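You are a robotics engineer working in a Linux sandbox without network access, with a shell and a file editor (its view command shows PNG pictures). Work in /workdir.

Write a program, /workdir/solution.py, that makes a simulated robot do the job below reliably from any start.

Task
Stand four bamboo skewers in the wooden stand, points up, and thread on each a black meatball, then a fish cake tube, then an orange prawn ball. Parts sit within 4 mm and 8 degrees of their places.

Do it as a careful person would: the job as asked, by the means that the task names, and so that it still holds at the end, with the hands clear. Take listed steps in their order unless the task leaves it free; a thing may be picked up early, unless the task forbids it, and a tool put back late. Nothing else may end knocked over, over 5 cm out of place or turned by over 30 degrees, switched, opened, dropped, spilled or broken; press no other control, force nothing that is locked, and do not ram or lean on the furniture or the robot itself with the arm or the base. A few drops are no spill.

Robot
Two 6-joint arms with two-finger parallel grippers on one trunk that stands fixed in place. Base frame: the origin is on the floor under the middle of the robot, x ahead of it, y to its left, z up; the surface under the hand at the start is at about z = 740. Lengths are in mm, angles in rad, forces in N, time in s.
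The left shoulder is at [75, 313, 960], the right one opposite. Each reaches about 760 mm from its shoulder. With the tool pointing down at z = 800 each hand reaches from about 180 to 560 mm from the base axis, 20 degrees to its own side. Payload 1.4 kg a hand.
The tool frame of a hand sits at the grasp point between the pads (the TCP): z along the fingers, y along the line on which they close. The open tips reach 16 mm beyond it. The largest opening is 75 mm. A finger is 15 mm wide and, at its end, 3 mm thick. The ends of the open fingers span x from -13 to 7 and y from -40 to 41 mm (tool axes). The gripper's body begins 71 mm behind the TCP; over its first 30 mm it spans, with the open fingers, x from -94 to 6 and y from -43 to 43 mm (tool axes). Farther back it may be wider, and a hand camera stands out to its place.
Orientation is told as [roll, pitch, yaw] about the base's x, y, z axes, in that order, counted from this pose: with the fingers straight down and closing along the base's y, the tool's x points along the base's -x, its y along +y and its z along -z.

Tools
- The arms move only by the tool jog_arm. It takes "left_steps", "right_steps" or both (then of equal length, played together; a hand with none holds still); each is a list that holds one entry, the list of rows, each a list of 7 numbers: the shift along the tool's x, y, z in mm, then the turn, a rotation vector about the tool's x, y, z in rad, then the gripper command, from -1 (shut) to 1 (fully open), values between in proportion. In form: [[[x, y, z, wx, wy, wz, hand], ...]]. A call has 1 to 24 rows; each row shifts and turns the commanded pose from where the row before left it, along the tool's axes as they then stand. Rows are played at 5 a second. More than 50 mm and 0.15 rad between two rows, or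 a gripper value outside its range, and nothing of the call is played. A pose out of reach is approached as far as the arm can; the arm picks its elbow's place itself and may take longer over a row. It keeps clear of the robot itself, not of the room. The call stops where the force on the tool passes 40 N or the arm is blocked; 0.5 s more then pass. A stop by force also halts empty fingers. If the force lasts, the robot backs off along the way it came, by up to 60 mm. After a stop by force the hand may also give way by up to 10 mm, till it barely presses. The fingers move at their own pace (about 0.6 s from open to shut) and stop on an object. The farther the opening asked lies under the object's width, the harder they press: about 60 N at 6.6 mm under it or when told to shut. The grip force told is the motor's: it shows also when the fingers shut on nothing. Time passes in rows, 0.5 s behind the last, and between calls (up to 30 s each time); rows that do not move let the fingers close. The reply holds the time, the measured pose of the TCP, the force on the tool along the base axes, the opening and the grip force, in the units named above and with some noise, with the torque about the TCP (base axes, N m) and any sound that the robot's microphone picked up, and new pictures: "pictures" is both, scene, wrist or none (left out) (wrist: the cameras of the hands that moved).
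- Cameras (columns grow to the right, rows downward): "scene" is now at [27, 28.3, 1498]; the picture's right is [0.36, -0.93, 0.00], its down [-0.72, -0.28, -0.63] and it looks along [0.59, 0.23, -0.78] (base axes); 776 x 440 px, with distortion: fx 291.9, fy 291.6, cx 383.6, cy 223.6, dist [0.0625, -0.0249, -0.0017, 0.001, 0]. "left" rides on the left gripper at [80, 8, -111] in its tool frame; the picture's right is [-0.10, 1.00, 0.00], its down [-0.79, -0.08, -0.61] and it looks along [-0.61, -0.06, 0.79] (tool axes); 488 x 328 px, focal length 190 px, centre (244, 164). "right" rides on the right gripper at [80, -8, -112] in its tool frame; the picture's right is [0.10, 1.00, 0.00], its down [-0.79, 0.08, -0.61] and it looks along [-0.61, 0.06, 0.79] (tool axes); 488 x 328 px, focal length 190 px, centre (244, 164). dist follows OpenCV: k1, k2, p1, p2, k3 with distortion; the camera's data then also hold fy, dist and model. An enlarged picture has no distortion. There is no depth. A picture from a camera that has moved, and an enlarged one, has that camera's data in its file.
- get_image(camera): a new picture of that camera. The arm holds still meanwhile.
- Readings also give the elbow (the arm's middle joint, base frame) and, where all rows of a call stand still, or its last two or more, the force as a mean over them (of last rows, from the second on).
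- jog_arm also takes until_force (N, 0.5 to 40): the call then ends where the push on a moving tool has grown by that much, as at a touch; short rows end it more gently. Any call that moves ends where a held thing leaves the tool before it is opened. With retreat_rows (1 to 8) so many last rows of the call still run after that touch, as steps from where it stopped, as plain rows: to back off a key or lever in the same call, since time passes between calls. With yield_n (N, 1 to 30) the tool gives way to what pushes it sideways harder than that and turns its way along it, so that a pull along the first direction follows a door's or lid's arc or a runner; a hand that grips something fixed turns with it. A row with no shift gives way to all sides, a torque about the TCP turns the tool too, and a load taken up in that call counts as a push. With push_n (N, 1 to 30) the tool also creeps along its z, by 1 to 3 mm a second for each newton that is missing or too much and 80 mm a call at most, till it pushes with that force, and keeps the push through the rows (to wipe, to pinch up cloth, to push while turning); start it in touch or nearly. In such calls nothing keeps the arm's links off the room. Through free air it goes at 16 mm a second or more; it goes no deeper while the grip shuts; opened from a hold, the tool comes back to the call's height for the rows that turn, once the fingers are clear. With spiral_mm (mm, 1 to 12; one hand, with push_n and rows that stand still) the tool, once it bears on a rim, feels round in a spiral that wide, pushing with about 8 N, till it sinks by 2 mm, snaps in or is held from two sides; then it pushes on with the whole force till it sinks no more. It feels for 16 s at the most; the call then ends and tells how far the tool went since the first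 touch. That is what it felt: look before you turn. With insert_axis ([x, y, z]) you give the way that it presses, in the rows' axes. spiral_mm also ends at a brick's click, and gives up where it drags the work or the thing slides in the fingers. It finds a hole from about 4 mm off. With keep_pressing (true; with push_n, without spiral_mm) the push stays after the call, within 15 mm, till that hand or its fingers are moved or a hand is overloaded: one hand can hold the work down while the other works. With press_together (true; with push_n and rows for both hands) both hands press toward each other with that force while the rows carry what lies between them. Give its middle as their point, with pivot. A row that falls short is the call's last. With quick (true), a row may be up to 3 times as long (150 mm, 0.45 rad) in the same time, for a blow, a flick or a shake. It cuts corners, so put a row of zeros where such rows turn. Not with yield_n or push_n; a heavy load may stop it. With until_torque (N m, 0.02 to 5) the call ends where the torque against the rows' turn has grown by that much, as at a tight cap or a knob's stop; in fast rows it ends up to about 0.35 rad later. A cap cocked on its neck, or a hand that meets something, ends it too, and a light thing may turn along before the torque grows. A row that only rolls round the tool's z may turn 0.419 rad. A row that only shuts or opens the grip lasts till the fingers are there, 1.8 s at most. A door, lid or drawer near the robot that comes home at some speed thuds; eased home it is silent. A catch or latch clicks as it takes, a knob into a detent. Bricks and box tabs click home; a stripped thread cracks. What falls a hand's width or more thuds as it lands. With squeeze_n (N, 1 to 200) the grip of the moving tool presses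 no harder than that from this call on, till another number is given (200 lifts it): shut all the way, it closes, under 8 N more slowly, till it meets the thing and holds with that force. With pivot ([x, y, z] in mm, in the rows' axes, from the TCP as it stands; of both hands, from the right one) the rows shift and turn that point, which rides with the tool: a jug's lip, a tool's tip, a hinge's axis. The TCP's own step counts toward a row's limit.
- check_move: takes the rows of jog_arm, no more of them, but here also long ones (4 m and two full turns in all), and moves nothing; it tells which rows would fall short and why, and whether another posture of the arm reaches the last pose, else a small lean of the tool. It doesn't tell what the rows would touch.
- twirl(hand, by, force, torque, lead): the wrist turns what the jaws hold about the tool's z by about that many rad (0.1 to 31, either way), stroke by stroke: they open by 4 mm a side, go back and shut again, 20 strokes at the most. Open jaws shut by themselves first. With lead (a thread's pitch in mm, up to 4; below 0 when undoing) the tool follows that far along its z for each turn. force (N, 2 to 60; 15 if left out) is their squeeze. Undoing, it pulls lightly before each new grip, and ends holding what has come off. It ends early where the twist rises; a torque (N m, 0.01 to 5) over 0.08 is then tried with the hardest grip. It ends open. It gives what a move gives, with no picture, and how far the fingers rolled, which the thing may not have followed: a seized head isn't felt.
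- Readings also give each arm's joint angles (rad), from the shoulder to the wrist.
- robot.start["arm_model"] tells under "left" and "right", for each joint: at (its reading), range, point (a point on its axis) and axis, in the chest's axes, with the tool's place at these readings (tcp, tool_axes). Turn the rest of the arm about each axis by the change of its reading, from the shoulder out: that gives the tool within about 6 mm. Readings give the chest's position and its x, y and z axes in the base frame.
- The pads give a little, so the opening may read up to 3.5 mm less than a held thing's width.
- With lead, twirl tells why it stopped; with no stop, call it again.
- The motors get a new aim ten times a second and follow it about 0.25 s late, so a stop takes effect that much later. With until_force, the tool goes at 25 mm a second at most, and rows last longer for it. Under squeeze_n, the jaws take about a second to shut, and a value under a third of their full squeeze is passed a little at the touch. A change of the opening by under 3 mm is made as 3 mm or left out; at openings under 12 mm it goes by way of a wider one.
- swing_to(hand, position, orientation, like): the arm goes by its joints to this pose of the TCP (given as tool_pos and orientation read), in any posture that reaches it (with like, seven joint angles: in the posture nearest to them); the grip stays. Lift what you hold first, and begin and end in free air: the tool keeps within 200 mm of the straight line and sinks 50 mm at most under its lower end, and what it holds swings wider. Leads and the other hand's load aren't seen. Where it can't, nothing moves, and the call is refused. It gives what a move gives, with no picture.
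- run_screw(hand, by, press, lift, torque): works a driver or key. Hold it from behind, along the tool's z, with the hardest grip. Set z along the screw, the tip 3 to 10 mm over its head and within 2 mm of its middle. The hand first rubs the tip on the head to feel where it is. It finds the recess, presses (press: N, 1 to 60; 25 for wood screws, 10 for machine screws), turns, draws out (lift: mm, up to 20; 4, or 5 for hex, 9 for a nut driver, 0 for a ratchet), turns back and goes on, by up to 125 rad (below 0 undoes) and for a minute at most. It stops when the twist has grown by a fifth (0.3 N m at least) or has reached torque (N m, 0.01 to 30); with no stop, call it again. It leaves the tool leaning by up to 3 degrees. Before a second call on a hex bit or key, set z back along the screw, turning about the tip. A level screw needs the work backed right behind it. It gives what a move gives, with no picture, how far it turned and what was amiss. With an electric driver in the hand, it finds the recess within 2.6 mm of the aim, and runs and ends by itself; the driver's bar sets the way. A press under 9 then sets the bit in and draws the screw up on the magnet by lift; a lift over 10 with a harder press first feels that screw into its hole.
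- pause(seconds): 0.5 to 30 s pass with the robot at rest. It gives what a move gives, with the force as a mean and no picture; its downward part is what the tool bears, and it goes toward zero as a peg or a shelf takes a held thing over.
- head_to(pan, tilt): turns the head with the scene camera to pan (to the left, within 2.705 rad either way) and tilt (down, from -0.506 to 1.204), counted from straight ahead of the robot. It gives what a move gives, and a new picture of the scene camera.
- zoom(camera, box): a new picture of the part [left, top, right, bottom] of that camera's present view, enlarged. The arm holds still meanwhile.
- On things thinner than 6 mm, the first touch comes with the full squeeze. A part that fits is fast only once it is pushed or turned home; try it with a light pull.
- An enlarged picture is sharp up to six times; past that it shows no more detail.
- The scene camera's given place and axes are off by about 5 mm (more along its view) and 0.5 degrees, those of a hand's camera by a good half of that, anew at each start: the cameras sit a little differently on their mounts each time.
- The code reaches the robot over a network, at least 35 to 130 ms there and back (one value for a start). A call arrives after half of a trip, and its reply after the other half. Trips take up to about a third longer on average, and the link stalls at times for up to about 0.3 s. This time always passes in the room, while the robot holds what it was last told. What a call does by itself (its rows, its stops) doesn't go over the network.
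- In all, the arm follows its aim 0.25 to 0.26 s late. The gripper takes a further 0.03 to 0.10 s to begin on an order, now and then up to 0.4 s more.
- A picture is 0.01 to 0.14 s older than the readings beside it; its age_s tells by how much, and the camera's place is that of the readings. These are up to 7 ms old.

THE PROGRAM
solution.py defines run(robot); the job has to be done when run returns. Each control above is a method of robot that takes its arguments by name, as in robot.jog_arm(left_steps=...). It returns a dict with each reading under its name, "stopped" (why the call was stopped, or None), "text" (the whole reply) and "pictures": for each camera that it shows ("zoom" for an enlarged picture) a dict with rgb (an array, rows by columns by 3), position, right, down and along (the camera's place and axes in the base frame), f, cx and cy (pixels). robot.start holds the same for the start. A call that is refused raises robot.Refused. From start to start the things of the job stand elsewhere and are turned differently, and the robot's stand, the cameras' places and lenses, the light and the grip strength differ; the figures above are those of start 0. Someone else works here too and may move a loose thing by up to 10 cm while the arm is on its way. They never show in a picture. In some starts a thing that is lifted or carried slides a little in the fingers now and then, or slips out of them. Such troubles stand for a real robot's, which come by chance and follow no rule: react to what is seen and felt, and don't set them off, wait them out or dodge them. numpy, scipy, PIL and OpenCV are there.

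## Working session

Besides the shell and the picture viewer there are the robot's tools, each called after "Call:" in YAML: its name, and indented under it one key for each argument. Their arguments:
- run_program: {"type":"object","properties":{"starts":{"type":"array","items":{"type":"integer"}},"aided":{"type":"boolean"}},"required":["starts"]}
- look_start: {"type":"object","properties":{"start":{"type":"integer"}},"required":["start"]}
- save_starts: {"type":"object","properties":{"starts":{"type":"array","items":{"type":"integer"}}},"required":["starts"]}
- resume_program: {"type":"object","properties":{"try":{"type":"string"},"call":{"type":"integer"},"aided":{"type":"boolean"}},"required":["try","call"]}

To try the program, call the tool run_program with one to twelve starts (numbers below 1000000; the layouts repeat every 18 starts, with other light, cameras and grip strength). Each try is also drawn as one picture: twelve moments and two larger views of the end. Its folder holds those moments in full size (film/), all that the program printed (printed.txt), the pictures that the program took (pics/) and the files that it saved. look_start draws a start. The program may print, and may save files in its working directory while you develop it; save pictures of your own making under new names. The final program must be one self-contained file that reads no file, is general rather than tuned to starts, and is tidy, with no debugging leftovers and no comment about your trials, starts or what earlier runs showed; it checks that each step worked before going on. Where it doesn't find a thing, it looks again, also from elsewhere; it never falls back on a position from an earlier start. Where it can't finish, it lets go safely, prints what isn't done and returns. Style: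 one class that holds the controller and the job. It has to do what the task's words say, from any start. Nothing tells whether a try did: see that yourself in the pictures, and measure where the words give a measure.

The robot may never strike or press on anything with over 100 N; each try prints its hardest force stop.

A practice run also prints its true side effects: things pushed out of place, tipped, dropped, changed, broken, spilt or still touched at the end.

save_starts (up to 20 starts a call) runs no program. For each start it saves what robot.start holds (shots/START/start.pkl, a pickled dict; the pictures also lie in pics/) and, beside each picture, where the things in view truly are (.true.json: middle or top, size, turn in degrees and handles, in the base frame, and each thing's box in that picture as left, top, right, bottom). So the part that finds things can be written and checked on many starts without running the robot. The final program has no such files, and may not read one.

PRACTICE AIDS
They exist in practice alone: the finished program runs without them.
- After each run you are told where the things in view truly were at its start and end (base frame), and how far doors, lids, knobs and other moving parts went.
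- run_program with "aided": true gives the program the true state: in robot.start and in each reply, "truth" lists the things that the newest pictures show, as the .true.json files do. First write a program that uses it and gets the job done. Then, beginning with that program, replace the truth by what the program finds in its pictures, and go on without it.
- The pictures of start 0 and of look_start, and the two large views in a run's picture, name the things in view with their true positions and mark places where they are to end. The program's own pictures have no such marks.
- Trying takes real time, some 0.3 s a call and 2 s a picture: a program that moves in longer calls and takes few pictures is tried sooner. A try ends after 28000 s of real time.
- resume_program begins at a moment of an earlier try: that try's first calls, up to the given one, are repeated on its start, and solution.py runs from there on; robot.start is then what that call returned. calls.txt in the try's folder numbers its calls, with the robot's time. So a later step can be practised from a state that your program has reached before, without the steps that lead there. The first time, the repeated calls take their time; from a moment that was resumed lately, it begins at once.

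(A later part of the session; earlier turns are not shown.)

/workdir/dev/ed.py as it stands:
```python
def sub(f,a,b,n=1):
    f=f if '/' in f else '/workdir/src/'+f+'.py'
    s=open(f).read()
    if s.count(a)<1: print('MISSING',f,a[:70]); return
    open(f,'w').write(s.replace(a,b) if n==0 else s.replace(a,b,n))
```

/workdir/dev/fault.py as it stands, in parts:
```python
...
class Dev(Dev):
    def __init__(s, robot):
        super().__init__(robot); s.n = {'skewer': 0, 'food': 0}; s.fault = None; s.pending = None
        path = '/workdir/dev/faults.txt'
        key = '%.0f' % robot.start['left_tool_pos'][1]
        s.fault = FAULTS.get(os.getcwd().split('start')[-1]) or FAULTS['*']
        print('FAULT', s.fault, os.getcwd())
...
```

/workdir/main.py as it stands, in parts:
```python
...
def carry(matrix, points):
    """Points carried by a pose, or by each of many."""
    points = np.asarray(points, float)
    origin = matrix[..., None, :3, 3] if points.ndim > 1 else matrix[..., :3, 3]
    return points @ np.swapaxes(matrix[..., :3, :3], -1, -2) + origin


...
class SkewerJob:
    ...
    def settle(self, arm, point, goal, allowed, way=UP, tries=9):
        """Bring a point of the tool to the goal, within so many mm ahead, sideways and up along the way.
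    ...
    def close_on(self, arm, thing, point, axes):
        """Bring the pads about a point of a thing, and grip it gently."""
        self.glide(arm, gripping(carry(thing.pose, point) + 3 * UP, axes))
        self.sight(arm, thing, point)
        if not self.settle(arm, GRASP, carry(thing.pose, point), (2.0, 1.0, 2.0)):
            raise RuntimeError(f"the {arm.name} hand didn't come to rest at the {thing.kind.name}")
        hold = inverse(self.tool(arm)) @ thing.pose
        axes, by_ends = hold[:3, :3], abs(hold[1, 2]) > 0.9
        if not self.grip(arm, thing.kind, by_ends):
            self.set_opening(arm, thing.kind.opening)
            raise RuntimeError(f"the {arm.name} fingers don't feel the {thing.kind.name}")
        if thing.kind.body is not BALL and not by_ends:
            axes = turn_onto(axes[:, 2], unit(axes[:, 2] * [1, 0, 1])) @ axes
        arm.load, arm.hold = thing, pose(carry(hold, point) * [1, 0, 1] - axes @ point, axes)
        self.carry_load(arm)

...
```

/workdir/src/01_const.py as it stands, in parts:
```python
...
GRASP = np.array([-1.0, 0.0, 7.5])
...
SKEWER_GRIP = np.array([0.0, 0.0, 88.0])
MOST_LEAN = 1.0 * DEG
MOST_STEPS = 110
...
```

Call:
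run_program:
  starts: [76,77,78,79,80,81]
  aided: true

```text
start 76: the program ran to its end; ended at 834 s after 705 calls; force stops 0; side effects: none; picture: runs/039_start76/film.png
truly, at the start (base frame, mm): bamboo skewer middle [662.0, -220.0, 834.0], turned -90.0 degrees; pierced meatball middle [406.0, 128.0, 762.0], turned -129.0 degrees; fish cake tube middle [575.0, -101.0, 763.0], turned 49.0 degrees; pierced prawn ball middle [353.0, -186.0, 752.0], turned -43.0 degrees; bamboo skewer middle [662.0, -260.0, 834.0], turned -90.0 degrees; pierced meatball middle [379.0, 210.0, 753.0], turned -159.0 degrees; fish cake tube middle [556.0, 262.0, 763.0], turned 45.0 degrees; pierced prawn ball middle [491.0, -239.0, 762.0], turned 83.0 degrees; bamboo skewer middle [662.0, -300.0, 834.0], turned -90.0 degrees; pierced meatball middle [459.0, 268.0, 762.0], turned 18.0 degrees; fish cake tube middle [582.0, 50.0, 763.0], turned -88.0 degrees; pierced prawn ball middle [367.0, -272.0, 752.0], turned 95.0 degrees; bamboo skewer middle [662.0, -340.0, 834.0], turned -90.0 degrees; pierced meatball middle [531.0, 184.0, 762.0], turned -121.0 degrees; fish cake tube middle [593.0, 304.0, 763.0], turned 148.0 degrees; pierced prawn ball middle [438.0, -205.0, 762.0], turned 10.0 degrees
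truly, at the end (base frame, mm): bamboo skewer middle [477.0, -115.0, 836.0], turned -93.0 degrees; pierced meatball middle [477.0, -65.0, 824.0], turned -108.0 degrees; fish cake tube middle [479.0, -66.0, 849.0], turned 5.0 degrees; pierced prawn ball middle [477.0, -115.0, 875.0], turned -40.0 degrees; bamboo skewer middle [477.0, -65.0, 836.0], turned -90.0 degrees; pierced meatball middle [477.0, -115.0, 824.0], turned 134.0 degrees; fish cake tube middle [478.0, 35.0, 849.0], turned 16.0 degrees; pierced prawn ball middle [477.0, -16.0, 875.0], turned 83.0 degrees; bamboo skewer middle [477.0, -15.0, 836.0], turned -91.0 degrees; pierced meatball middle [477.0, 35.0, 824.0], turned -10.0 degrees; fish cake tube middle [477.0, -115.0, 849.0], turned -23.0 degrees; pierced prawn ball middle [478.0, 35.0, 875.0], turned 104.0 degrees; bamboo skewer middle [477.0, 35.0, 836.0], turned -91.0 degrees; pierced meatball middle [478.0, -15.0, 824.0], turned -109.0 degrees; fish cake tube middle [478.0, -13.0, 849.0], turned 143.0 degrees; pierced prawn ball middle [478.0, -65.0, 875.0], turned 14.0 degrees
All four skewers stand in the stand, each with a meatball, a tube and a prawn ball.
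WORST 2.3 mm 2 deg clock 834 calls 704 pics 324 cpu 61

start 77: the program ran to its end; ended at 883 s after 723 calls; force stops 0; side effects: none; picture: runs/039_start77/film.png
truly, at the start (base frame, mm): bamboo skewer middle [662.0, -120.0, 834.0], turned -90.0 degrees; fish cake tube middle [597.0, -9.0, 763.0], turned -36.0 degrees; pierced prawn ball middle [353.0, -24.0, 752.0], turned 134.0 degrees; bamboo skewer middle [662.0, -160.0, 834.0], turned -90.0 degrees; pierced meatball middle [461.0, 326.0, 762.0], turned 176.0 degrees; fish cake tube middle [559.0, 283.0, 763.0], turned 20.0 degrees; pierced prawn ball middle [342.0, -186.0, 752.0], turned 30.0 degrees; bamboo skewer middle [662.0, -200.0, 834.0], turned -90.0 degrees; pierced meatball middle [336.0, 184.0, 753.0], turned -112.0 degrees; fish cake tube middle [653.0, 45.0, 763.0], turned 50.0 degrees; pierced prawn ball middle [348.0, 33.0, 752.0], turned -32.0 degrees; bamboo skewer middle [662.0, -240.0, 834.0], turned -90.0 degrees; pierced meatball middle [411.0, 343.0, 762.0], turned 113.0 degrees; fish cake tube middle [639.0, 382.0, 763.0], turned -161.0 degrees; pierced prawn ball middle [363.0, -89.0, 752.0], turned 151.0 degrees; skewer stand middle [477.0, 60.0, 769.0], turned -90.0 degrees
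truly, at the end (base frame, mm): bamboo skewer middle [477.0, -15.0, 836.0], turned -91.0 degrees; pierced meatball middle [478.0, 135.0, 824.0], turned 151.0 degrees; fish cake tube middle [477.0, 35.0, 849.0], turned -65.0 degrees; pierced prawn ball middle [477.0, -15.0, 875.0], turned 177.0 degrees; bamboo skewer middle [477.0, 35.0, 836.0], turned -90.0 degrees; pierced meatball middle [477.0, 84.0, 824.0], turned 97.0 degrees; fish cake tube middle [477.0, 135.0, 849.0], turned -11.0 degrees; pierced prawn ball middle [478.0, 36.0, 875.0], turned 11.0 degrees; bamboo skewer middle [477.0, 85.0, 836.0], turned -90.0 degrees; pierced meatball middle [478.0, -15.0, 824.0], turned -130.0 degrees; fish cake tube middle [477.0, -15.0, 849.0], turned 99.0 degrees; pierced prawn ball middle [478.0, 135.0, 875.0], turned -11.0 degrees; bamboo skewer middle [477.0, 135.0, 836.0], turned -90.0 degrees; pierced meatball middle [477.0, 35.0, 824.0], turned 99.0 degrees; fish cake tube middle [477.0, 87.0, 849.0], turned -175.0 degrees; pierced prawn ball middle [477.0, 85.0, 875.0], turned 146.0 degrees
Looking again, as the prawn ball is no longer where it was seen.
All four skewers stand in the stand, each with a meatball, a tube and a prawn ball.
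WORST 2.1 mm 3 deg clock 883 calls 722 pics 327 cpu 63

start 78: the program ran to its end; ended at 794 s after 651 calls; force stops 0; side effects: none; picture: runs/039_start78/film.png
truly, at the start (base frame, mm): bamboo skewer middle [662.0, -120.0, 834.0], turned -90.0 degrees; pierced meatball middle [416.0, 274.0, 762.0], turned 7.0 degrees; fish cake tube middle [684.0, 121.0, 763.0], turned -120.0 degrees; pierced prawn ball middle [400.0, -142.0, 762.0], turned 157.0 degrees; bamboo skewer middle [662.0, -160.0, 834.0], turned -90.0 degrees; pierced meatball middle [532.0, 392.0, 762.0], turned -157.0 degrees; pierced prawn ball middle [348.0, 69.0, 752.0], turned 29.0 degrees; bamboo skewer middle [662.0, -200.0, 834.0], turned -90.0 degrees; pierced meatball middle [417.0, 329.0, 762.0], turned -162.0 degrees; fish cake tube middle [700.0, 39.0, 763.0], turned -96.0 degrees; pierced prawn ball middle [348.0, -187.0, 752.0], turned 17.0 degrees; bamboo skewer middle [662.0, -240.0, 834.0], turned -90.0 degrees; pierced meatball middle [338.0, 245.0, 752.0], turned -160.0 degrees; fish cake tube middle [689.0, 289.0, 763.0], turned -40.0 degrees; pierced prawn ball middle [463.0, -162.0, 762.0], turned 153.0 degrees; skewer stand middle [477.0, 60.0, 769.0], turned -90.0 degrees
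truly, at the end (base frame, mm): bamboo skewer middle [477.0, -15.0, 836.0], turned -94.0 degrees; pierced meatball middle [477.0, 85.0, 824.0], turned 7.0 degrees; fish cake tube middle [479.0, 36.0, 849.0], turned -101.0 degrees; pierced prawn ball middle [477.0, 34.0, 875.0], turned 147.0 degrees; bamboo skewer middle [477.0, 35.0, 836.0], turned -90.0 degrees; pierced meatball middle [478.0, 135.0, 824.0], turned 170.0 degrees; fish cake tube middle [477.0, 135.0, 849.0], turned -90.0 degrees; pierced prawn ball middle [477.0, 134.0, 875.0], turned 47.0 degrees; bamboo skewer middle [477.0, 85.0, 836.0], turned -90.0 degrees; pierced meatball middle [477.0, 35.0, 824.0], turned -164.0 degrees; fish cake tube middle [478.0, -14.0, 849.0], turned -86.0 degrees; pierced prawn ball middle [477.0, -15.0, 875.0], turned 18.0 degrees; bamboo skewer middle [478.0, 135.0, 836.0], turned -90.0 degrees; pierced meatball middle [477.0, -15.0, 824.0], turned -114.0 degrees; fish cake tube middle [477.0, 85.0, 849.0], turned -38.0 degrees; pierced prawn ball middle [477.0, 85.0, 875.0], turned 153.0 degrees
All four skewers stand in the stand, each with a meatball, a tube and a prawn ball.
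WORST 2.3 mm 0 deg clock 793 calls 650 pics 298 cpu 46

start 79: the program ran to its end; ended at 942 s after 766 calls; force stops 0; side effects: none; picture: runs/039_start79/film.png
truly, at the start (base frame, mm): bamboo skewer middle [662.0, -120.0, 834.0], turned -90.0 degrees; pierced meatball middle [414.0, 362.0, 762.0], turned 173.0 degrees; fish cake tube middle [664.0, 5.0, 763.0], turned -86.0 degrees; pierced prawn ball middle [479.0, -223.0, 762.0], turned -82.0 degrees; bamboo skewer middle [662.0, -160.0, 834.0], turned -90.0 degrees; pierced meatball middle [343.0, 122.0, 752.0], turned -86.0 degrees; pierced prawn ball middle [346.0, -19.0, 752.0], turned 18.0 degrees; bamboo skewer middle [662.0, -200.0, 834.0], turned -90.0 degrees; pierced meatball middle [379.0, 282.0, 752.0], turned 159.0 degrees; fish cake tube middle [617.0, 265.0, 763.0], turned -7.0 degrees; pierced prawn ball middle [376.0, -91.0, 752.0], turned 89.0 degrees; bamboo skewer middle [662.0, -240.0, 834.0], turned -90.0 degrees; pierced meatball middle [501.0, 397.0, 762.0], turned 98.0 degrees; fish cake tube middle [642.0, 363.0, 763.0], turned -52.0 degrees; pierced prawn ball middle [367.0, -185.0, 752.0], turned -105.0 degrees; skewer stand middle [477.0, 60.0, 769.0], turned -90.0 degrees
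truly, at the end (base frame, mm): bamboo skewer middle [478.0, -15.0, 836.0], turned -90.0 degrees; pierced meatball middle [478.0, 135.0, 824.0], turned 141.0 degrees; fish cake tube middle [476.0, -15.0, 849.0], turned -38.0 degrees; pierced prawn ball middle [478.0, 85.0, 875.0], turned -72.0 degrees; bamboo skewer middle [477.0, 35.0, 836.0], turned -92.0 degrees; pierced meatball middle [477.0, 34.0, 824.0], turned -134.0 degrees; fish cake tube middle [476.0, 135.0, 849.0], turned -24.0 degrees; pierced prawn ball middle [478.0, 135.0, 875.0], turned 55.0 degrees; bamboo skewer middle [478.0, 85.0, 836.0], turned -90.0 degrees; pierced meatball middle [478.0, -15.0, 824.0], turned 172.0 degrees; fish cake tube middle [476.0, 85.0, 849.0], turned -4.0 degrees; pierced prawn ball middle [478.0, -14.0, 875.0], turned 126.0 degrees; bamboo skewer middle [477.0, 135.0, 836.0], turned -88.0 degrees; pierced meatball middle [479.0, 85.0, 824.0], turned 82.0 degrees; fish cake tube middle [476.0, 37.0, 849.0], turned -69.0 degrees; pierced prawn ball middle [477.0, 35.0, 875.0], turned -99.0 degrees
Looking again, as the left hand didn't come to rest at the meatball.
All four skewers stand in the stand, each with a meatball, a tube and a prawn ball.
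WORST 2.3 mm 3 deg clock 942 calls 765 pics 368 cpu 83

start 80: the program ran to its end; ended at 827 s after 683 calls; force stops 0; side effects: none; picture: runs/039_start80/film.png
truly, at the start (base frame, mm): bamboo skewer middle [662.0, -120.0, 834.0], turned -90.0 degrees; pierced meatball middle [347.0, 117.0, 752.0], turned -167.0 degrees; fish cake tube middle [624.0, 14.0, 763.0], turned 52.0 degrees; pierced prawn ball middle [430.0, -91.0, 762.0], turned -138.0 degrees; bamboo skewer middle [662.0, -160.0, 834.0], turned -90.0 degrees; pierced meatball middle [434.0, 220.0, 762.0], turned -23.0 degrees; fish cake tube middle [556.0, 335.0, 763.0], turned -136.0 degrees; pierced prawn ball middle [488.0, -124.0, 762.0], turned 109.0 degrees; bamboo skewer middle [662.0, -200.0, 834.0], turned -90.0 degrees; pierced meatball middle [495.0, 311.0, 762.0], turned -164.0 degrees; fish cake tube middle [699.0, 206.0, 763.0], turned 104.0 degrees; pierced prawn ball middle [349.0, -160.0, 752.0], turned 164.0 degrees; bamboo skewer middle [662.0, -240.0, 834.0], turned -90.0 degrees; pierced meatball middle [393.0, 315.0, 762.0], turned -114.0 degrees; fish cake tube middle [700.0, 380.0, 763.0], turned 95.0 degrees; pierced prawn ball middle [534.0, -186.0, 762.0], turned -40.0 degrees
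truly, at the end (base frame, mm): bamboo skewer middle [477.0, -16.0, 836.0], turned -91.0 degrees; pierced meatball middle [476.0, -16.0, 824.0], turned -124.0 degrees; fish cake tube middle [475.0, -16.0, 849.0], turned 91.0 degrees; pierced prawn ball middle [477.0, 135.0, 875.0], turned -77.0 degrees; bamboo skewer middle [477.0, 35.0, 836.0], turned -91.0 degrees; pierced meatball middle [477.0, 135.0, 824.0], turned -32.0 degrees; fish cake tube middle [478.0, 134.0, 849.0], turned -163.0 degrees; pierced prawn ball middle [476.0, 35.0, 875.0], turned 101.0 degrees; bamboo skewer middle [477.0, 85.0, 836.0], turned -90.0 degrees; pierced meatball middle [477.0, 85.0, 824.0], turned 120.0 degrees; fish cake tube middle [478.0, 35.0, 849.0], turned 102.0 degrees; pierced prawn ball middle [476.0, -15.0, 875.0], turned 172.0 degrees; bamboo skewer middle [477.0, 134.0, 836.0], turned -90.0 degrees; pierced meatball middle [476.0, 35.0, 824.0], turned -125.0 degrees; fish cake tube middle [478.0, 85.0, 849.0], turned 83.0 degrees; pierced prawn ball middle [477.0, 84.0, 875.0], turned -35.0 degrees
Looking again, as the fish cake tube is no longer where it was seen.
All four skewers stand in the stand, each with a meatball, a tube and a prawn ball.
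WORST 2.3 mm 1 deg clock 827 calls 682 pics 309 cpu 52

start 81: the program ran to its end; ended at 892 s after 728 calls; force stops 0; side effects: none; picture: runs/039_start81/film.png
truly, at the start (base frame, mm): bamboo skewer middle [662.0, -220.0, 834.0], turned -90.0 degrees; pierced meatball middle [446.0, 169.0, 762.0], turned -175.0 degrees; fish cake tube middle [695.0, 84.0, 763.0], turned 162.0 degrees; pierced prawn ball middle [338.0, -110.0, 752.0], turned -49.0 degrees; bamboo skewer middle [662.0, -260.0, 834.0], turned -90.0 degrees; pierced meatball middle [398.0, 220.0, 762.0], turned 179.0 degrees; fish cake tube middle [552.0, 221.0, 763.0], turned -53.0 degrees; pierced prawn ball middle [490.0, -219.0, 762.0], turned -117.0 degrees; bamboo skewer middle [662.0, -300.0, 834.0], turned -90.0 degrees; pierced meatball middle [497.0, 278.0, 762.0], turned -171.0 degrees; fish cake tube middle [693.0, -48.0, 763.0], turned -83.0 degrees; pierced prawn ball middle [348.0, -158.0, 752.0], turned 19.0 degrees; pierced meatball middle [344.0, 265.0, 752.0], turned 89.0 degrees; fish cake tube middle [647.0, 272.0, 763.0], turned 78.0 degrees; pierced prawn ball middle [343.0, -286.0, 753.0], turned -163.0 degrees; red t-shirt middle [343.0, 452.0, 784.0], its own corners (two of the hem, then the upper outer ends) [[351.0, 358.0, 743.0], [324.0, 462.0, 742.0], [471.0, 371.0, 752.0], [283.0, 383.0, 741.0]], the middle of its top edge [375.0, 562.0, 745.0], 12% lying open
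truly, at the end (base frame, mm): bamboo skewer middle [477.0, -115.0, 836.0], turned -93.0 degrees; pierced meatball middle [477.0, -15.0, 824.0], turned -157.0 degrees; fish cake tube middle [478.0, -64.0, 849.0], turned 174.0 degrees; pierced prawn ball middle [477.0, -65.0, 875.0], turned -66.0 degrees; bamboo skewer middle [477.0, -65.0, 836.0], turned -90.0 degrees; pierced meatball middle [478.0, 36.0, 824.0], turned 161.0 degrees; fish cake tube middle [476.0, 35.0, 849.0], turned -72.0 degrees; pierced prawn ball middle [477.0, 35.0, 875.0], turned -113.0 degrees; bamboo skewer middle [477.0, -15.0, 836.0], turned -91.0 degrees; pierced meatball middle [476.0, -66.0, 824.0], turned -163.0 degrees; fish cake tube middle [477.0, -115.0, 849.0], turned -84.0 degrees; pierced prawn ball middle [478.0, -15.0, 875.0], turned 4.0 degrees; bamboo skewer middle [478.0, 35.0, 836.0], turned -90.0 degrees; pierced meatball middle [476.0, -115.0, 824.0], turned 51.0 degrees; fish cake tube middle [478.0, -15.0, 849.0], turned 75.0 degrees; pierced prawn ball middle [477.0, -115.0, 875.0], turned 156.0 degrees
All four skewers stand in the stand, each with a meatball, a tube and a prawn ball.
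WORST 1.5 mm 1 deg clock 892 calls 727 pics 320 cpu 59
```

```bash
cd /workdir/runs && grep -n "RAISE" -B17 039_start79/log.txt | cut -c1-200; for r in 039_start77 039_start80; do grep -n "RAISE" -B1 $r/log.txt | cut -c1-200; done; cat ../dev/sum.py | head -40
```

```text
79-  80.7 c61    fit#18 meatball share 1.00 moved [-0.23  0.21  0.06] [0. 0. 0.] est-true [-0.3  0.   0.6] tilt 0.0/0.0
80-  80.7 c61    close_on left meatball[373.8 277.9 752.6] [0.  0.  1.5] array
81-  80.7 c61     glide left P[370.3 278.1 763.8] z[ 0.34 -0.02 -0.94]
82-  82.8 c62      drive left 4 dq [   0  171  -20 -159   17    0] err [-0.8  2.  -5.1 -4.5 -3.3  4.6] [ 2.88 -0.61  0.58] F [-4.0, 0.9, 1.6] w 38.9 0.1 
83-  83.7 c63     look#19 left True [-0.01  0.29  0.13] [ 0.1  -0.05  0.04]
84-  83.7 c64     fit#20 meatball share 1.00 moved [-0.27  0.09 -0.  ] [0. 0. 0.] est-true [-0.6  0.1  0.6] tilt 0.0/0.0
85-  83.7 c64     settle left [-1.   0.   7.5] [373.5  277.96 754.06] [2.00,1.00,2.00]
86-  85.0 c65      drive left 1 dq [ 0 13  0  0  0  0] err [ 0.4 -9.  -1.  -1.4  2.   0.4] [2.57 0.09 2.92] F [-4.4, 0.5, 4.5] w 38.9 0.0 
87-  86.0 c66      drive left 1 dq [ 0 11  0  0  0  0] err [ 2.  -8.9 -3.4  4.7  4.2  1. ] [ 2.16 -0.09  3.14] F [-5.8, 2.3, 5.0] w 38.9 0.1 
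88-  87.0 c67      drive left 1 dq [ 0 11  0  0  0  0] err [ 0.8 -9.3 -1.8  2.5  2.5 -1.1] [2.05 0.11 3.03] F [-5.0, 0.2, 5.6] w 38.9 0.0 
89-  88.1 c68      drive left 1 dq [ 0 10  0  0  0  0] err [-0.  -9.6 -0.4 -0.2 -0.  -0. ] [ 2.15 -0.09  2.97] F [-5.4, -0.8, 8.1] w 38.9 0.0 
90-  89.2 c69      drive left 1 dq [ 0 10  0  0  0  0] err [-1.  -7.6 -5.4  7.9  0.1  1. ] [2.03 0.21 3.04] F [-5.1, 0.3, 8.8] w 38.9 0.1 
91-  90.2 c70      drive left 1 dq [ 0 10  0  0  0  0] err [ -0.  -10.4  -0.1   0.4  -0.    0. ] [ 2.01 -0.09  3.11] F [-2.9, -0.3, 9.0] w 38.9 0.0 
92-  91.2 c71      drive left 1 dq [ 0 10  0  0  0  0] err [ 2.3 -9.8 -0.1 -0.2  2.1  0.3] [ 2.04 -0.49  2.96] F [-5.9, 0.3, 10.1] w 38.9 0.1 
93-  92.3 c72      drive left 1 dq [ 0 10  0  0  0  0] err [-0.6 -9.8  0.1 -0.4 -0.2 -0.6] [2.02 0.11 2.93] F [-4.8, -0.4, 11.0] w 38.9 0.1 
94-  93.4 c73      drive left 1 dq [ 0 10  0  0  0  0] err [ 0.4 -6.8 -6.7  9.6  0.9  0.5] [ 1.98 -0.09  2.96] F [-6.5, 0.1, 12.7] w 38.9 0.0 
95-  93.4 c73      = False
96:  93.4 c73     RAISE the left hand didn't come to rest at the meatball
1103- 713.3 c583   fit#281 prawn ball share 0.00 moved [0. 0. 0.] [0. 0. 0.] est-true [-10.1  65.    0.5] tilt 0.0/0.0
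1104: 713.3 c583   RAISE the prawn ball is no longer where it was seen
783- 512.7 c429   fit#193 fish cake tube share 0.00 moved [0. 0. 0.] [0. 0. 0.] est-true [-44.5 -33.8  -0.3] tilt 0.0/0.0
784: 512.7 c429   RAISE the fish cake tube is no longer where it was seen
import sys,re,glob,numpy as np
for run in sys.argv[1:]:
  for d in sorted(glob.glob(f'/workdir/runs/{run}*')):
    L=open(d+'/log.txt').read().splitlines()
    n=lambda k:sum(k in l for l in L)
    slips=[];top=0;held=False
    for l in L:
        if ' thread ' in l or 'insert_skewer' in l or 'set_down' in l: held=True
        if 'STEP' in l or 'let_go' in l: held=False
        m=re.search(r'(c\d+) +fit#(\d+) (\w+).*moved \[(.*?)\] \[(.*?)\]',l)
        if m and held and (np.linalg.norm([float(x) for x in m[4].split()])>3.0): slips.append(m[1]+m[3][0]+'#'+m[2])
    print(d.split('/')[-1],'straighten',n('straighten'),'thread',n(' thread '),'sights',n('sight_threading'),'setdown',n('set_down'),'TEXT',[re.search(r'c\d+',l)[0] for l in L if 'TEXT' in l],'slips',slips,[re.sub(' +',' ',l)[:90] for l in L if 'RAISE' in l][:4])
```

```bash
cd /workdir && sed -n 66,79p runs/039_start79/log.txt | cut -c1-200; sed -n 97,160p runs/039_start79/log.txt | cut -c1-200 | grep -v "fit#.*skewer"; python3 dev/kp.py 039_start79 18 20
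```

```text
  66.7 c52     drive right 8 dq [  -8  489 -975 1202  -15  -60] err [-2.7 -3.4 10.4 -0.8  1.2 -1.5] [-0.67 -2.51 -0.9 ] F [-3.7, -2.3, 0.2] w 75.0 0.0 
  67.6 c53    look#15 right True [-1.29 -0.65 -0.58] [0.13 0.07 0.13]
  67.6 c54   STEP
  67.6 c54   fetch_food plan(left meatball[374.  277.7 752.5] 0.95) None
  67.6 c54    watch right
  67.6 c54     travel right P[ 319.  -161.7  985. ] z[ 0.41  0.58 -0.71]
  73.7 c55      drive right 8 dq [ -382 -1207  1258  -596  -438  -441] err [ -0.9 -18.6   2.8   6.7   1.   -3.2] [-2.02 -1.2   3.46] F [2.7, 2.5, 1.6] w 75.0 0.0 
  74.6 c56     opening right 75.0 () -> 75.0 0.1 
  75.5 c57     look#16 right True [-0.22 -1.36  1.05] [ 0.02  0.11 -0.24]
  76.6 c58    opening left 39.0 () -> 38.9 0.0 
  76.6 c58    travel left P[355.5 279.  805.7] z[ 0.34 -0.02 -0.94]
  79.8 c59     drive left 11 dq [  746    81   727 -1166   -17   186] err [ 1.6  2.6 -0.6  5.7 -3.9  1.8] [-1.62 -1.14 -0.79] F [-0.5, 1.6, 2.2] w 38.9 0.0 
  80.7 c60    look#17 left True [ 0.07 -1.09 -1.31] [-0.52 -0.01 -0.19]
  80.7 c61    fit#18 meatball share 1.00 moved [-0.23  0.21  0.06] [0. 0. 0.] est-true [-0.3  0.   0.6] tilt 0.0/0.0
  93.4 c73   recover
  93.4 c73    glide left P[355.5 279.  805.7] z[ 0.34 -0.02 -0.94] 8
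  95.6 c74     drive left 6 dq [  -9 -194   42  141  -13   -8] err [-3.2  3.8 -7.1 15.7 -0.9 -4.1] [-1.41  1.05 -0.09] F [3.3, -1.2, -1.3] w 38.9 0.2 
  95.6 c74   survey
  95.6 c74    travel left P[ 250.  470. 1000.] z[ 0.  0. -1.]
  98.9 c75     drive left 11 dq [-725  -94 -729 1153   26 -165] err [  6.1  34.2 -12.2   6.8   0.8   2.8] [ 2.87  0.3  -5.57] F [-4.5, -5.5, -3.2] w 38.9 0.1 
  98.9 c75    travel right P[ 250. -470. 1000.] z[ 0.  0. -1.]
 103.4 c76     drive right 17 dq [-933  463 -606  819  463  356] err [-1.5  7.7 -2.3  2.7 -3.1 -4.8] [ 0.1  -0.18 -1.25] F [-3.4, 2.6, -2.2] w 75.0 0.0 
 103.4 c76    find_fixtures
 103.4 c83    found meatball[337.2 117.9 752.5] [0. 0. 1.] est-true [-0.1 -0.1  0.5] tilt 0.0/0.0
 103.4 c83    found prawn ball[339.2 -23.7 752.5] [0. 0. 1.] est-true [-0.4 -0.7  0.5] tilt 0.0/180.0
 103.4 c84    found prawn ball[ 471.6 -227.7  762.2] [0. 0. 1.] est-true [-0.1 -0.   0.2] tilt 0.0/0.0
 103.4 c85    found fish cake tube[637.6 358.1 762.7] [0. 0. 1.] est-true [ 0.2  0.5 -0.3] tilt 0.0/0.0
 103.4 c85    found fish cake tube[612.  260.1 762.7] [0. 0. 1.] est-true [-0.   0.4 -0.3] tilt 0.0/0.0
 103.4 c86    found prawn ball[369.3 -95.3 752.5] [0. 0. 1.] est-true [ 0.  -0.1  0.5] tilt 0.0/0.0
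 103.4 c86    found fish cake tube[540.1 286.5 762.7] [0. 0. 1.] est-true [-0.   0.5 -0.3] tilt 0.0/0.0
 103.4 c87    found meatball[409.6 358.4 762.2] [0. 0. 1.] est-true [0.1 0.7 0.2] tilt 0.0/0.0
 103.4 c88    found fish cake tube[657.4  -0.6 762.7] [0. 0. 1.] est-true [-0.3 -0.  -0.3] tilt 0.0/0.0
 103.4 c88    found prawn ball[ 359.9 -189.2  752.5] [0. 0. 1.] est-true [ 0.  -0.1  0.5] tilt 0.0/0.0
 103.4 c88    found meatball[497.1 393.  762.2] [0. 0. 1.] est-true [0.4 0.8 0.2] tilt 0.0/0.0
 103.4 c88    found DOUBT meatball[374.  277.7 752.5] [0. 0. 1.] est-true [-0.1 -0.2  0.5] tilt 0.0/0.0
 103.4 c92    watch left
 103.4 c92     travel left P[319.  272.4 985. ] z[ 0.41 -0.58 -0.71]
 121.8 c93      drive left 17 dq [ 466 -458  559 -491 -733 -847] err [ 0.3 -7.9  3.  -0.9 -0.5 -6.5] [-0.44 -0.13  1.02] F [2.0, 1.5, 3.0] w 38.9 0.0 
 123.0 c94     opening left 75.0 () -> 75.0 0.0 
 123.9 c95     look#25 left True [0.49 0.39 0.92] [-0.08 -0.14  0.02]
 123.9 c101   watch right
 123.9 c101    travel right P[ 319.  -161.7  985. ] z[ 0.41  0.58 -0.71]
 133.2 c102     drive right 17 dq [ 947 -454  613 -837 -462 -347] err [ 5.4  4.5  4.  -3.   7.5  7.1] [-0.67  0.51 -2.69] F [-2.0, 0.1, 1.8] w 75.0 0.0 
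 134.0 c103    opening right 75.0 () -> 75.0 0.0 
 134.9 c104    look#26 right True [-0.45 -0.35  0.64] [ 0.01  0.1  -0.07]
 134.9 c115   overlook left
 134.9 c115    travel left P[307.7 285.8 969.4] z[ 0.  0. -1.]
 144.6 c116     drive left 13 dq [ 241  407 -388  361  719 1067] err [ 1.5 27.  -0.5  0.   3.  -0.2] [ 0.22  0.12 -6.27] F [-3.3, 0.7, -1.0] w 75.0 0.0 
 145.4 c117    look#27 left True [ 0.66  0.05 -0.42] [ 0.02 -0.02 -0.11]
 145.4 c124   overlook right
 145.4 c124    travel right P[ 278.9 -158.1  972.6] z[ 0.  0. -1.]
 152.9 c125     drive right 13 dq [ 160  466 -530  734  440  960] err [-1.4  8.  -7.3  4.3  2.2 -0.9] [ 1.14 -0.3  -0.35] F [-5.1, -1.5, -3.4] w 75.0 0.1 
 153.7 c126    look#28 right True [ 0.42  1.34 -0.86] [-0.03  0.02  0.3 ]
 153.7 c132  STEP
 153.7 c132  fetch_skewer
 153.7 c132   watch left
 153.7 c132    travel left P[319.  272.4 985. ] z[ 0.41 -0.58 -0.71]
 164.4 c133     drive left 13 dq [ -247  -427   387  -358  -718 -1061] err [ -6.  -11.5  10.8  -1.9   0.3   0.1] [-2.14  1.09 -0.57] F [1.8, 0.7, 2.1] w 75.0 0.1 
 165.3 c134    opening left 75.0 () -> 75.0 0.0 
 166.1 c135    look#29 left True [-0.03 -0.06  0.53] [ 0.04 -0.01 -0.02]
 167.5 c136   opening right 16.0 () -> 16.1 0.0 
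 167.5 c136   travel right P[ 623.8 -281.   851.3] z[ 0.53  0.63 -0.57]
 171.5 c137    drive right 14 dq [ -594   734  -471  -944  -759 -1189] err [ 3.  -3.1 -4.1  9.7  4.2  0.9] [-0.37  1.2   1.84] F [-7.4, 3.3, 0.1] w 16.1 0.1 
 172.3 c138   look#30 right True [0.33 3.18 2.64] [-0.03 -0.1  -0.08]
 172.3 c139   close_on right skewer[ 653.9 -244.8  759.5] [ 0.  0. 88.] array
 172.3 c139    glide right P[ 649.9 -249.5  854. ] z[ 0.53  0.63 -0.57]
 174.4 c140     drive right 4 dq [  61  110 -192   44   33   58] err [-0.3 -5.   2.1 -7.9  0.   4.4] [ 1.41 -0.14  2.99] F [-9.8, -0.4, 0.7] w 16.1 0.0 
 175.3 c141    look#32 right True [-0.74  0.19  0.22] [-0.06  0.01 -0.03]
 175.3 c142    settle right [-1.   0.   7.5] [ 654.49 -243.72  847.49] [2.00,1.00,2.00]
 176.6 c143     drive right 1 dq [ 0 11  0  0  0  0] err [-0.8 -0.4 -7.9  9.8 -0.4 -1.2] [ 0.17 -0.46  2.03] F [-6.8, 0.7, 0.3] w 16.1 0.0 
 176.6 c143     = True
 178.6 c144    opening right 0.0 (15.0,) -> 2.6 19.7 
```

View /tmp/m.png

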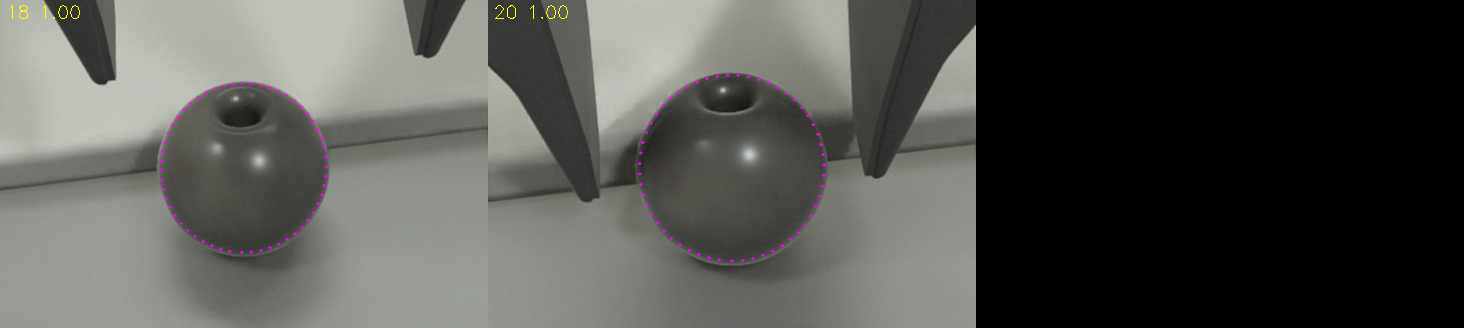

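```bash
cd /workdir && cat > /tmp/e.py <<'EOF'
import sys; sys.path.insert(0,'/workdir/dev')
from ed import sub
S='/workdir/src/'
sub(S+'60_handle.py','''        if not self.settle(arm, GRASP, carry(thing.pose, point), (2.0, 1.0, 2.0)):
''','''        if not any(self.settle(arm, GRASP, carry(thing.pose, point), allowed, tries=5) for allowed in GRIP_TOLERANCES):
''')
sub(S+'01_const.py','''MOST_LEAN =''','''GRIP_TOLERANCES = ((2.0, 1.0, 2.0), (3.0, 1.3, 3.3))
MOST_LEAN =''')
EOF
python3 /tmp/e.py; dev/build.sh dev/hooks.py; python3 dev/sum.py 038 039; awk 'length>120' main.py
```

```text
038_start70 straighten 0 thread 12 sights 24 setdown 2 TEXT [] slips ['c218s#64'] []
038_start71 straighten 1 thread 12 sights 24 setdown 3 TEXT [] slips ['c481f#219', 'c481f#221', 'c529f#245', 'c529f#246', 'c529f#247', 'c529f#248', 'c750f#312', 'c750f#313', 'c750f#314', 'c750f#316', 'c761f#323', 'c761f#324', 'c761f#325'] [" 735.8 c557 RAISE the left hand didn't come to rest at the fish cake tube", ' 875.6 c623 RAISE the fish cake tube is no longer where it was seen']
038_start72 straighten 1 thread 12 sights 24 setdown 1 TEXT [] slips ['c109s#32', 'c405f#169', 'c405f#170'] []
038_start73 straighten 0 thread 12 sights 24 setdown 0 TEXT [] slips ['c479f#182', 'c587p#228'] []
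038_start74 straighten 0 thread 12 sights 24 setdown 0 TEXT [] slips ['c437f#163'] []
038_start75 straighten 0 thread 12 sights 24 setdown 0 TEXT [] slips ['c525p#232'] [' 393.7 c337 RAISE the fish cake tube is no longer where it was seen']
039_start76 straighten 0 thread 12 sights 24 setdown 1 TEXT [] slips ['c217s#66', 'c446f#156', 'c490f#172', 'c496f#178', 'c496f#180', 'c496f#182', 'c496f#183'] []
039_start77 straighten 0 thread 12 sights 25 setdown 1 TEXT [] slips ['c136s#42', 'c199s#62', 'c446f#223', 'c446f#224', 'c446f#225', 'c446f#226'] [' 713.3 c583 RAISE the prawn ball is no longer where it was seen']
039_start78 straighten 0 thread 12 sights 24 setdown 0 TEXT ['c312'] slips ['c110s#32', 'c395f#169', 'c395f#171', 'c395f#173', 'c395f#174', 'c584p#250'] []
039_start79 straighten 0 thread 12 sights 24 setdown 1 TEXT [] slips ['c212s#55', 'c245s#67', 'c501f#179'] [" 93.4 c73 RAISE the left hand didn't come to rest at the meatball"]
039_start80 straighten 0 thread 12 sights 24 setdown 0 TEXT [] slips ['c144s#44', 'c373f#165', 'c373f#167', 'c373f#170'] [' 512.7 c429 RAISE the fish cake tube is no longer where it was seen']
039_start81 straighten 0 thread 12 sights 24 setdown 1 TEXT ['c307', 'c384'] slips [] []
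```

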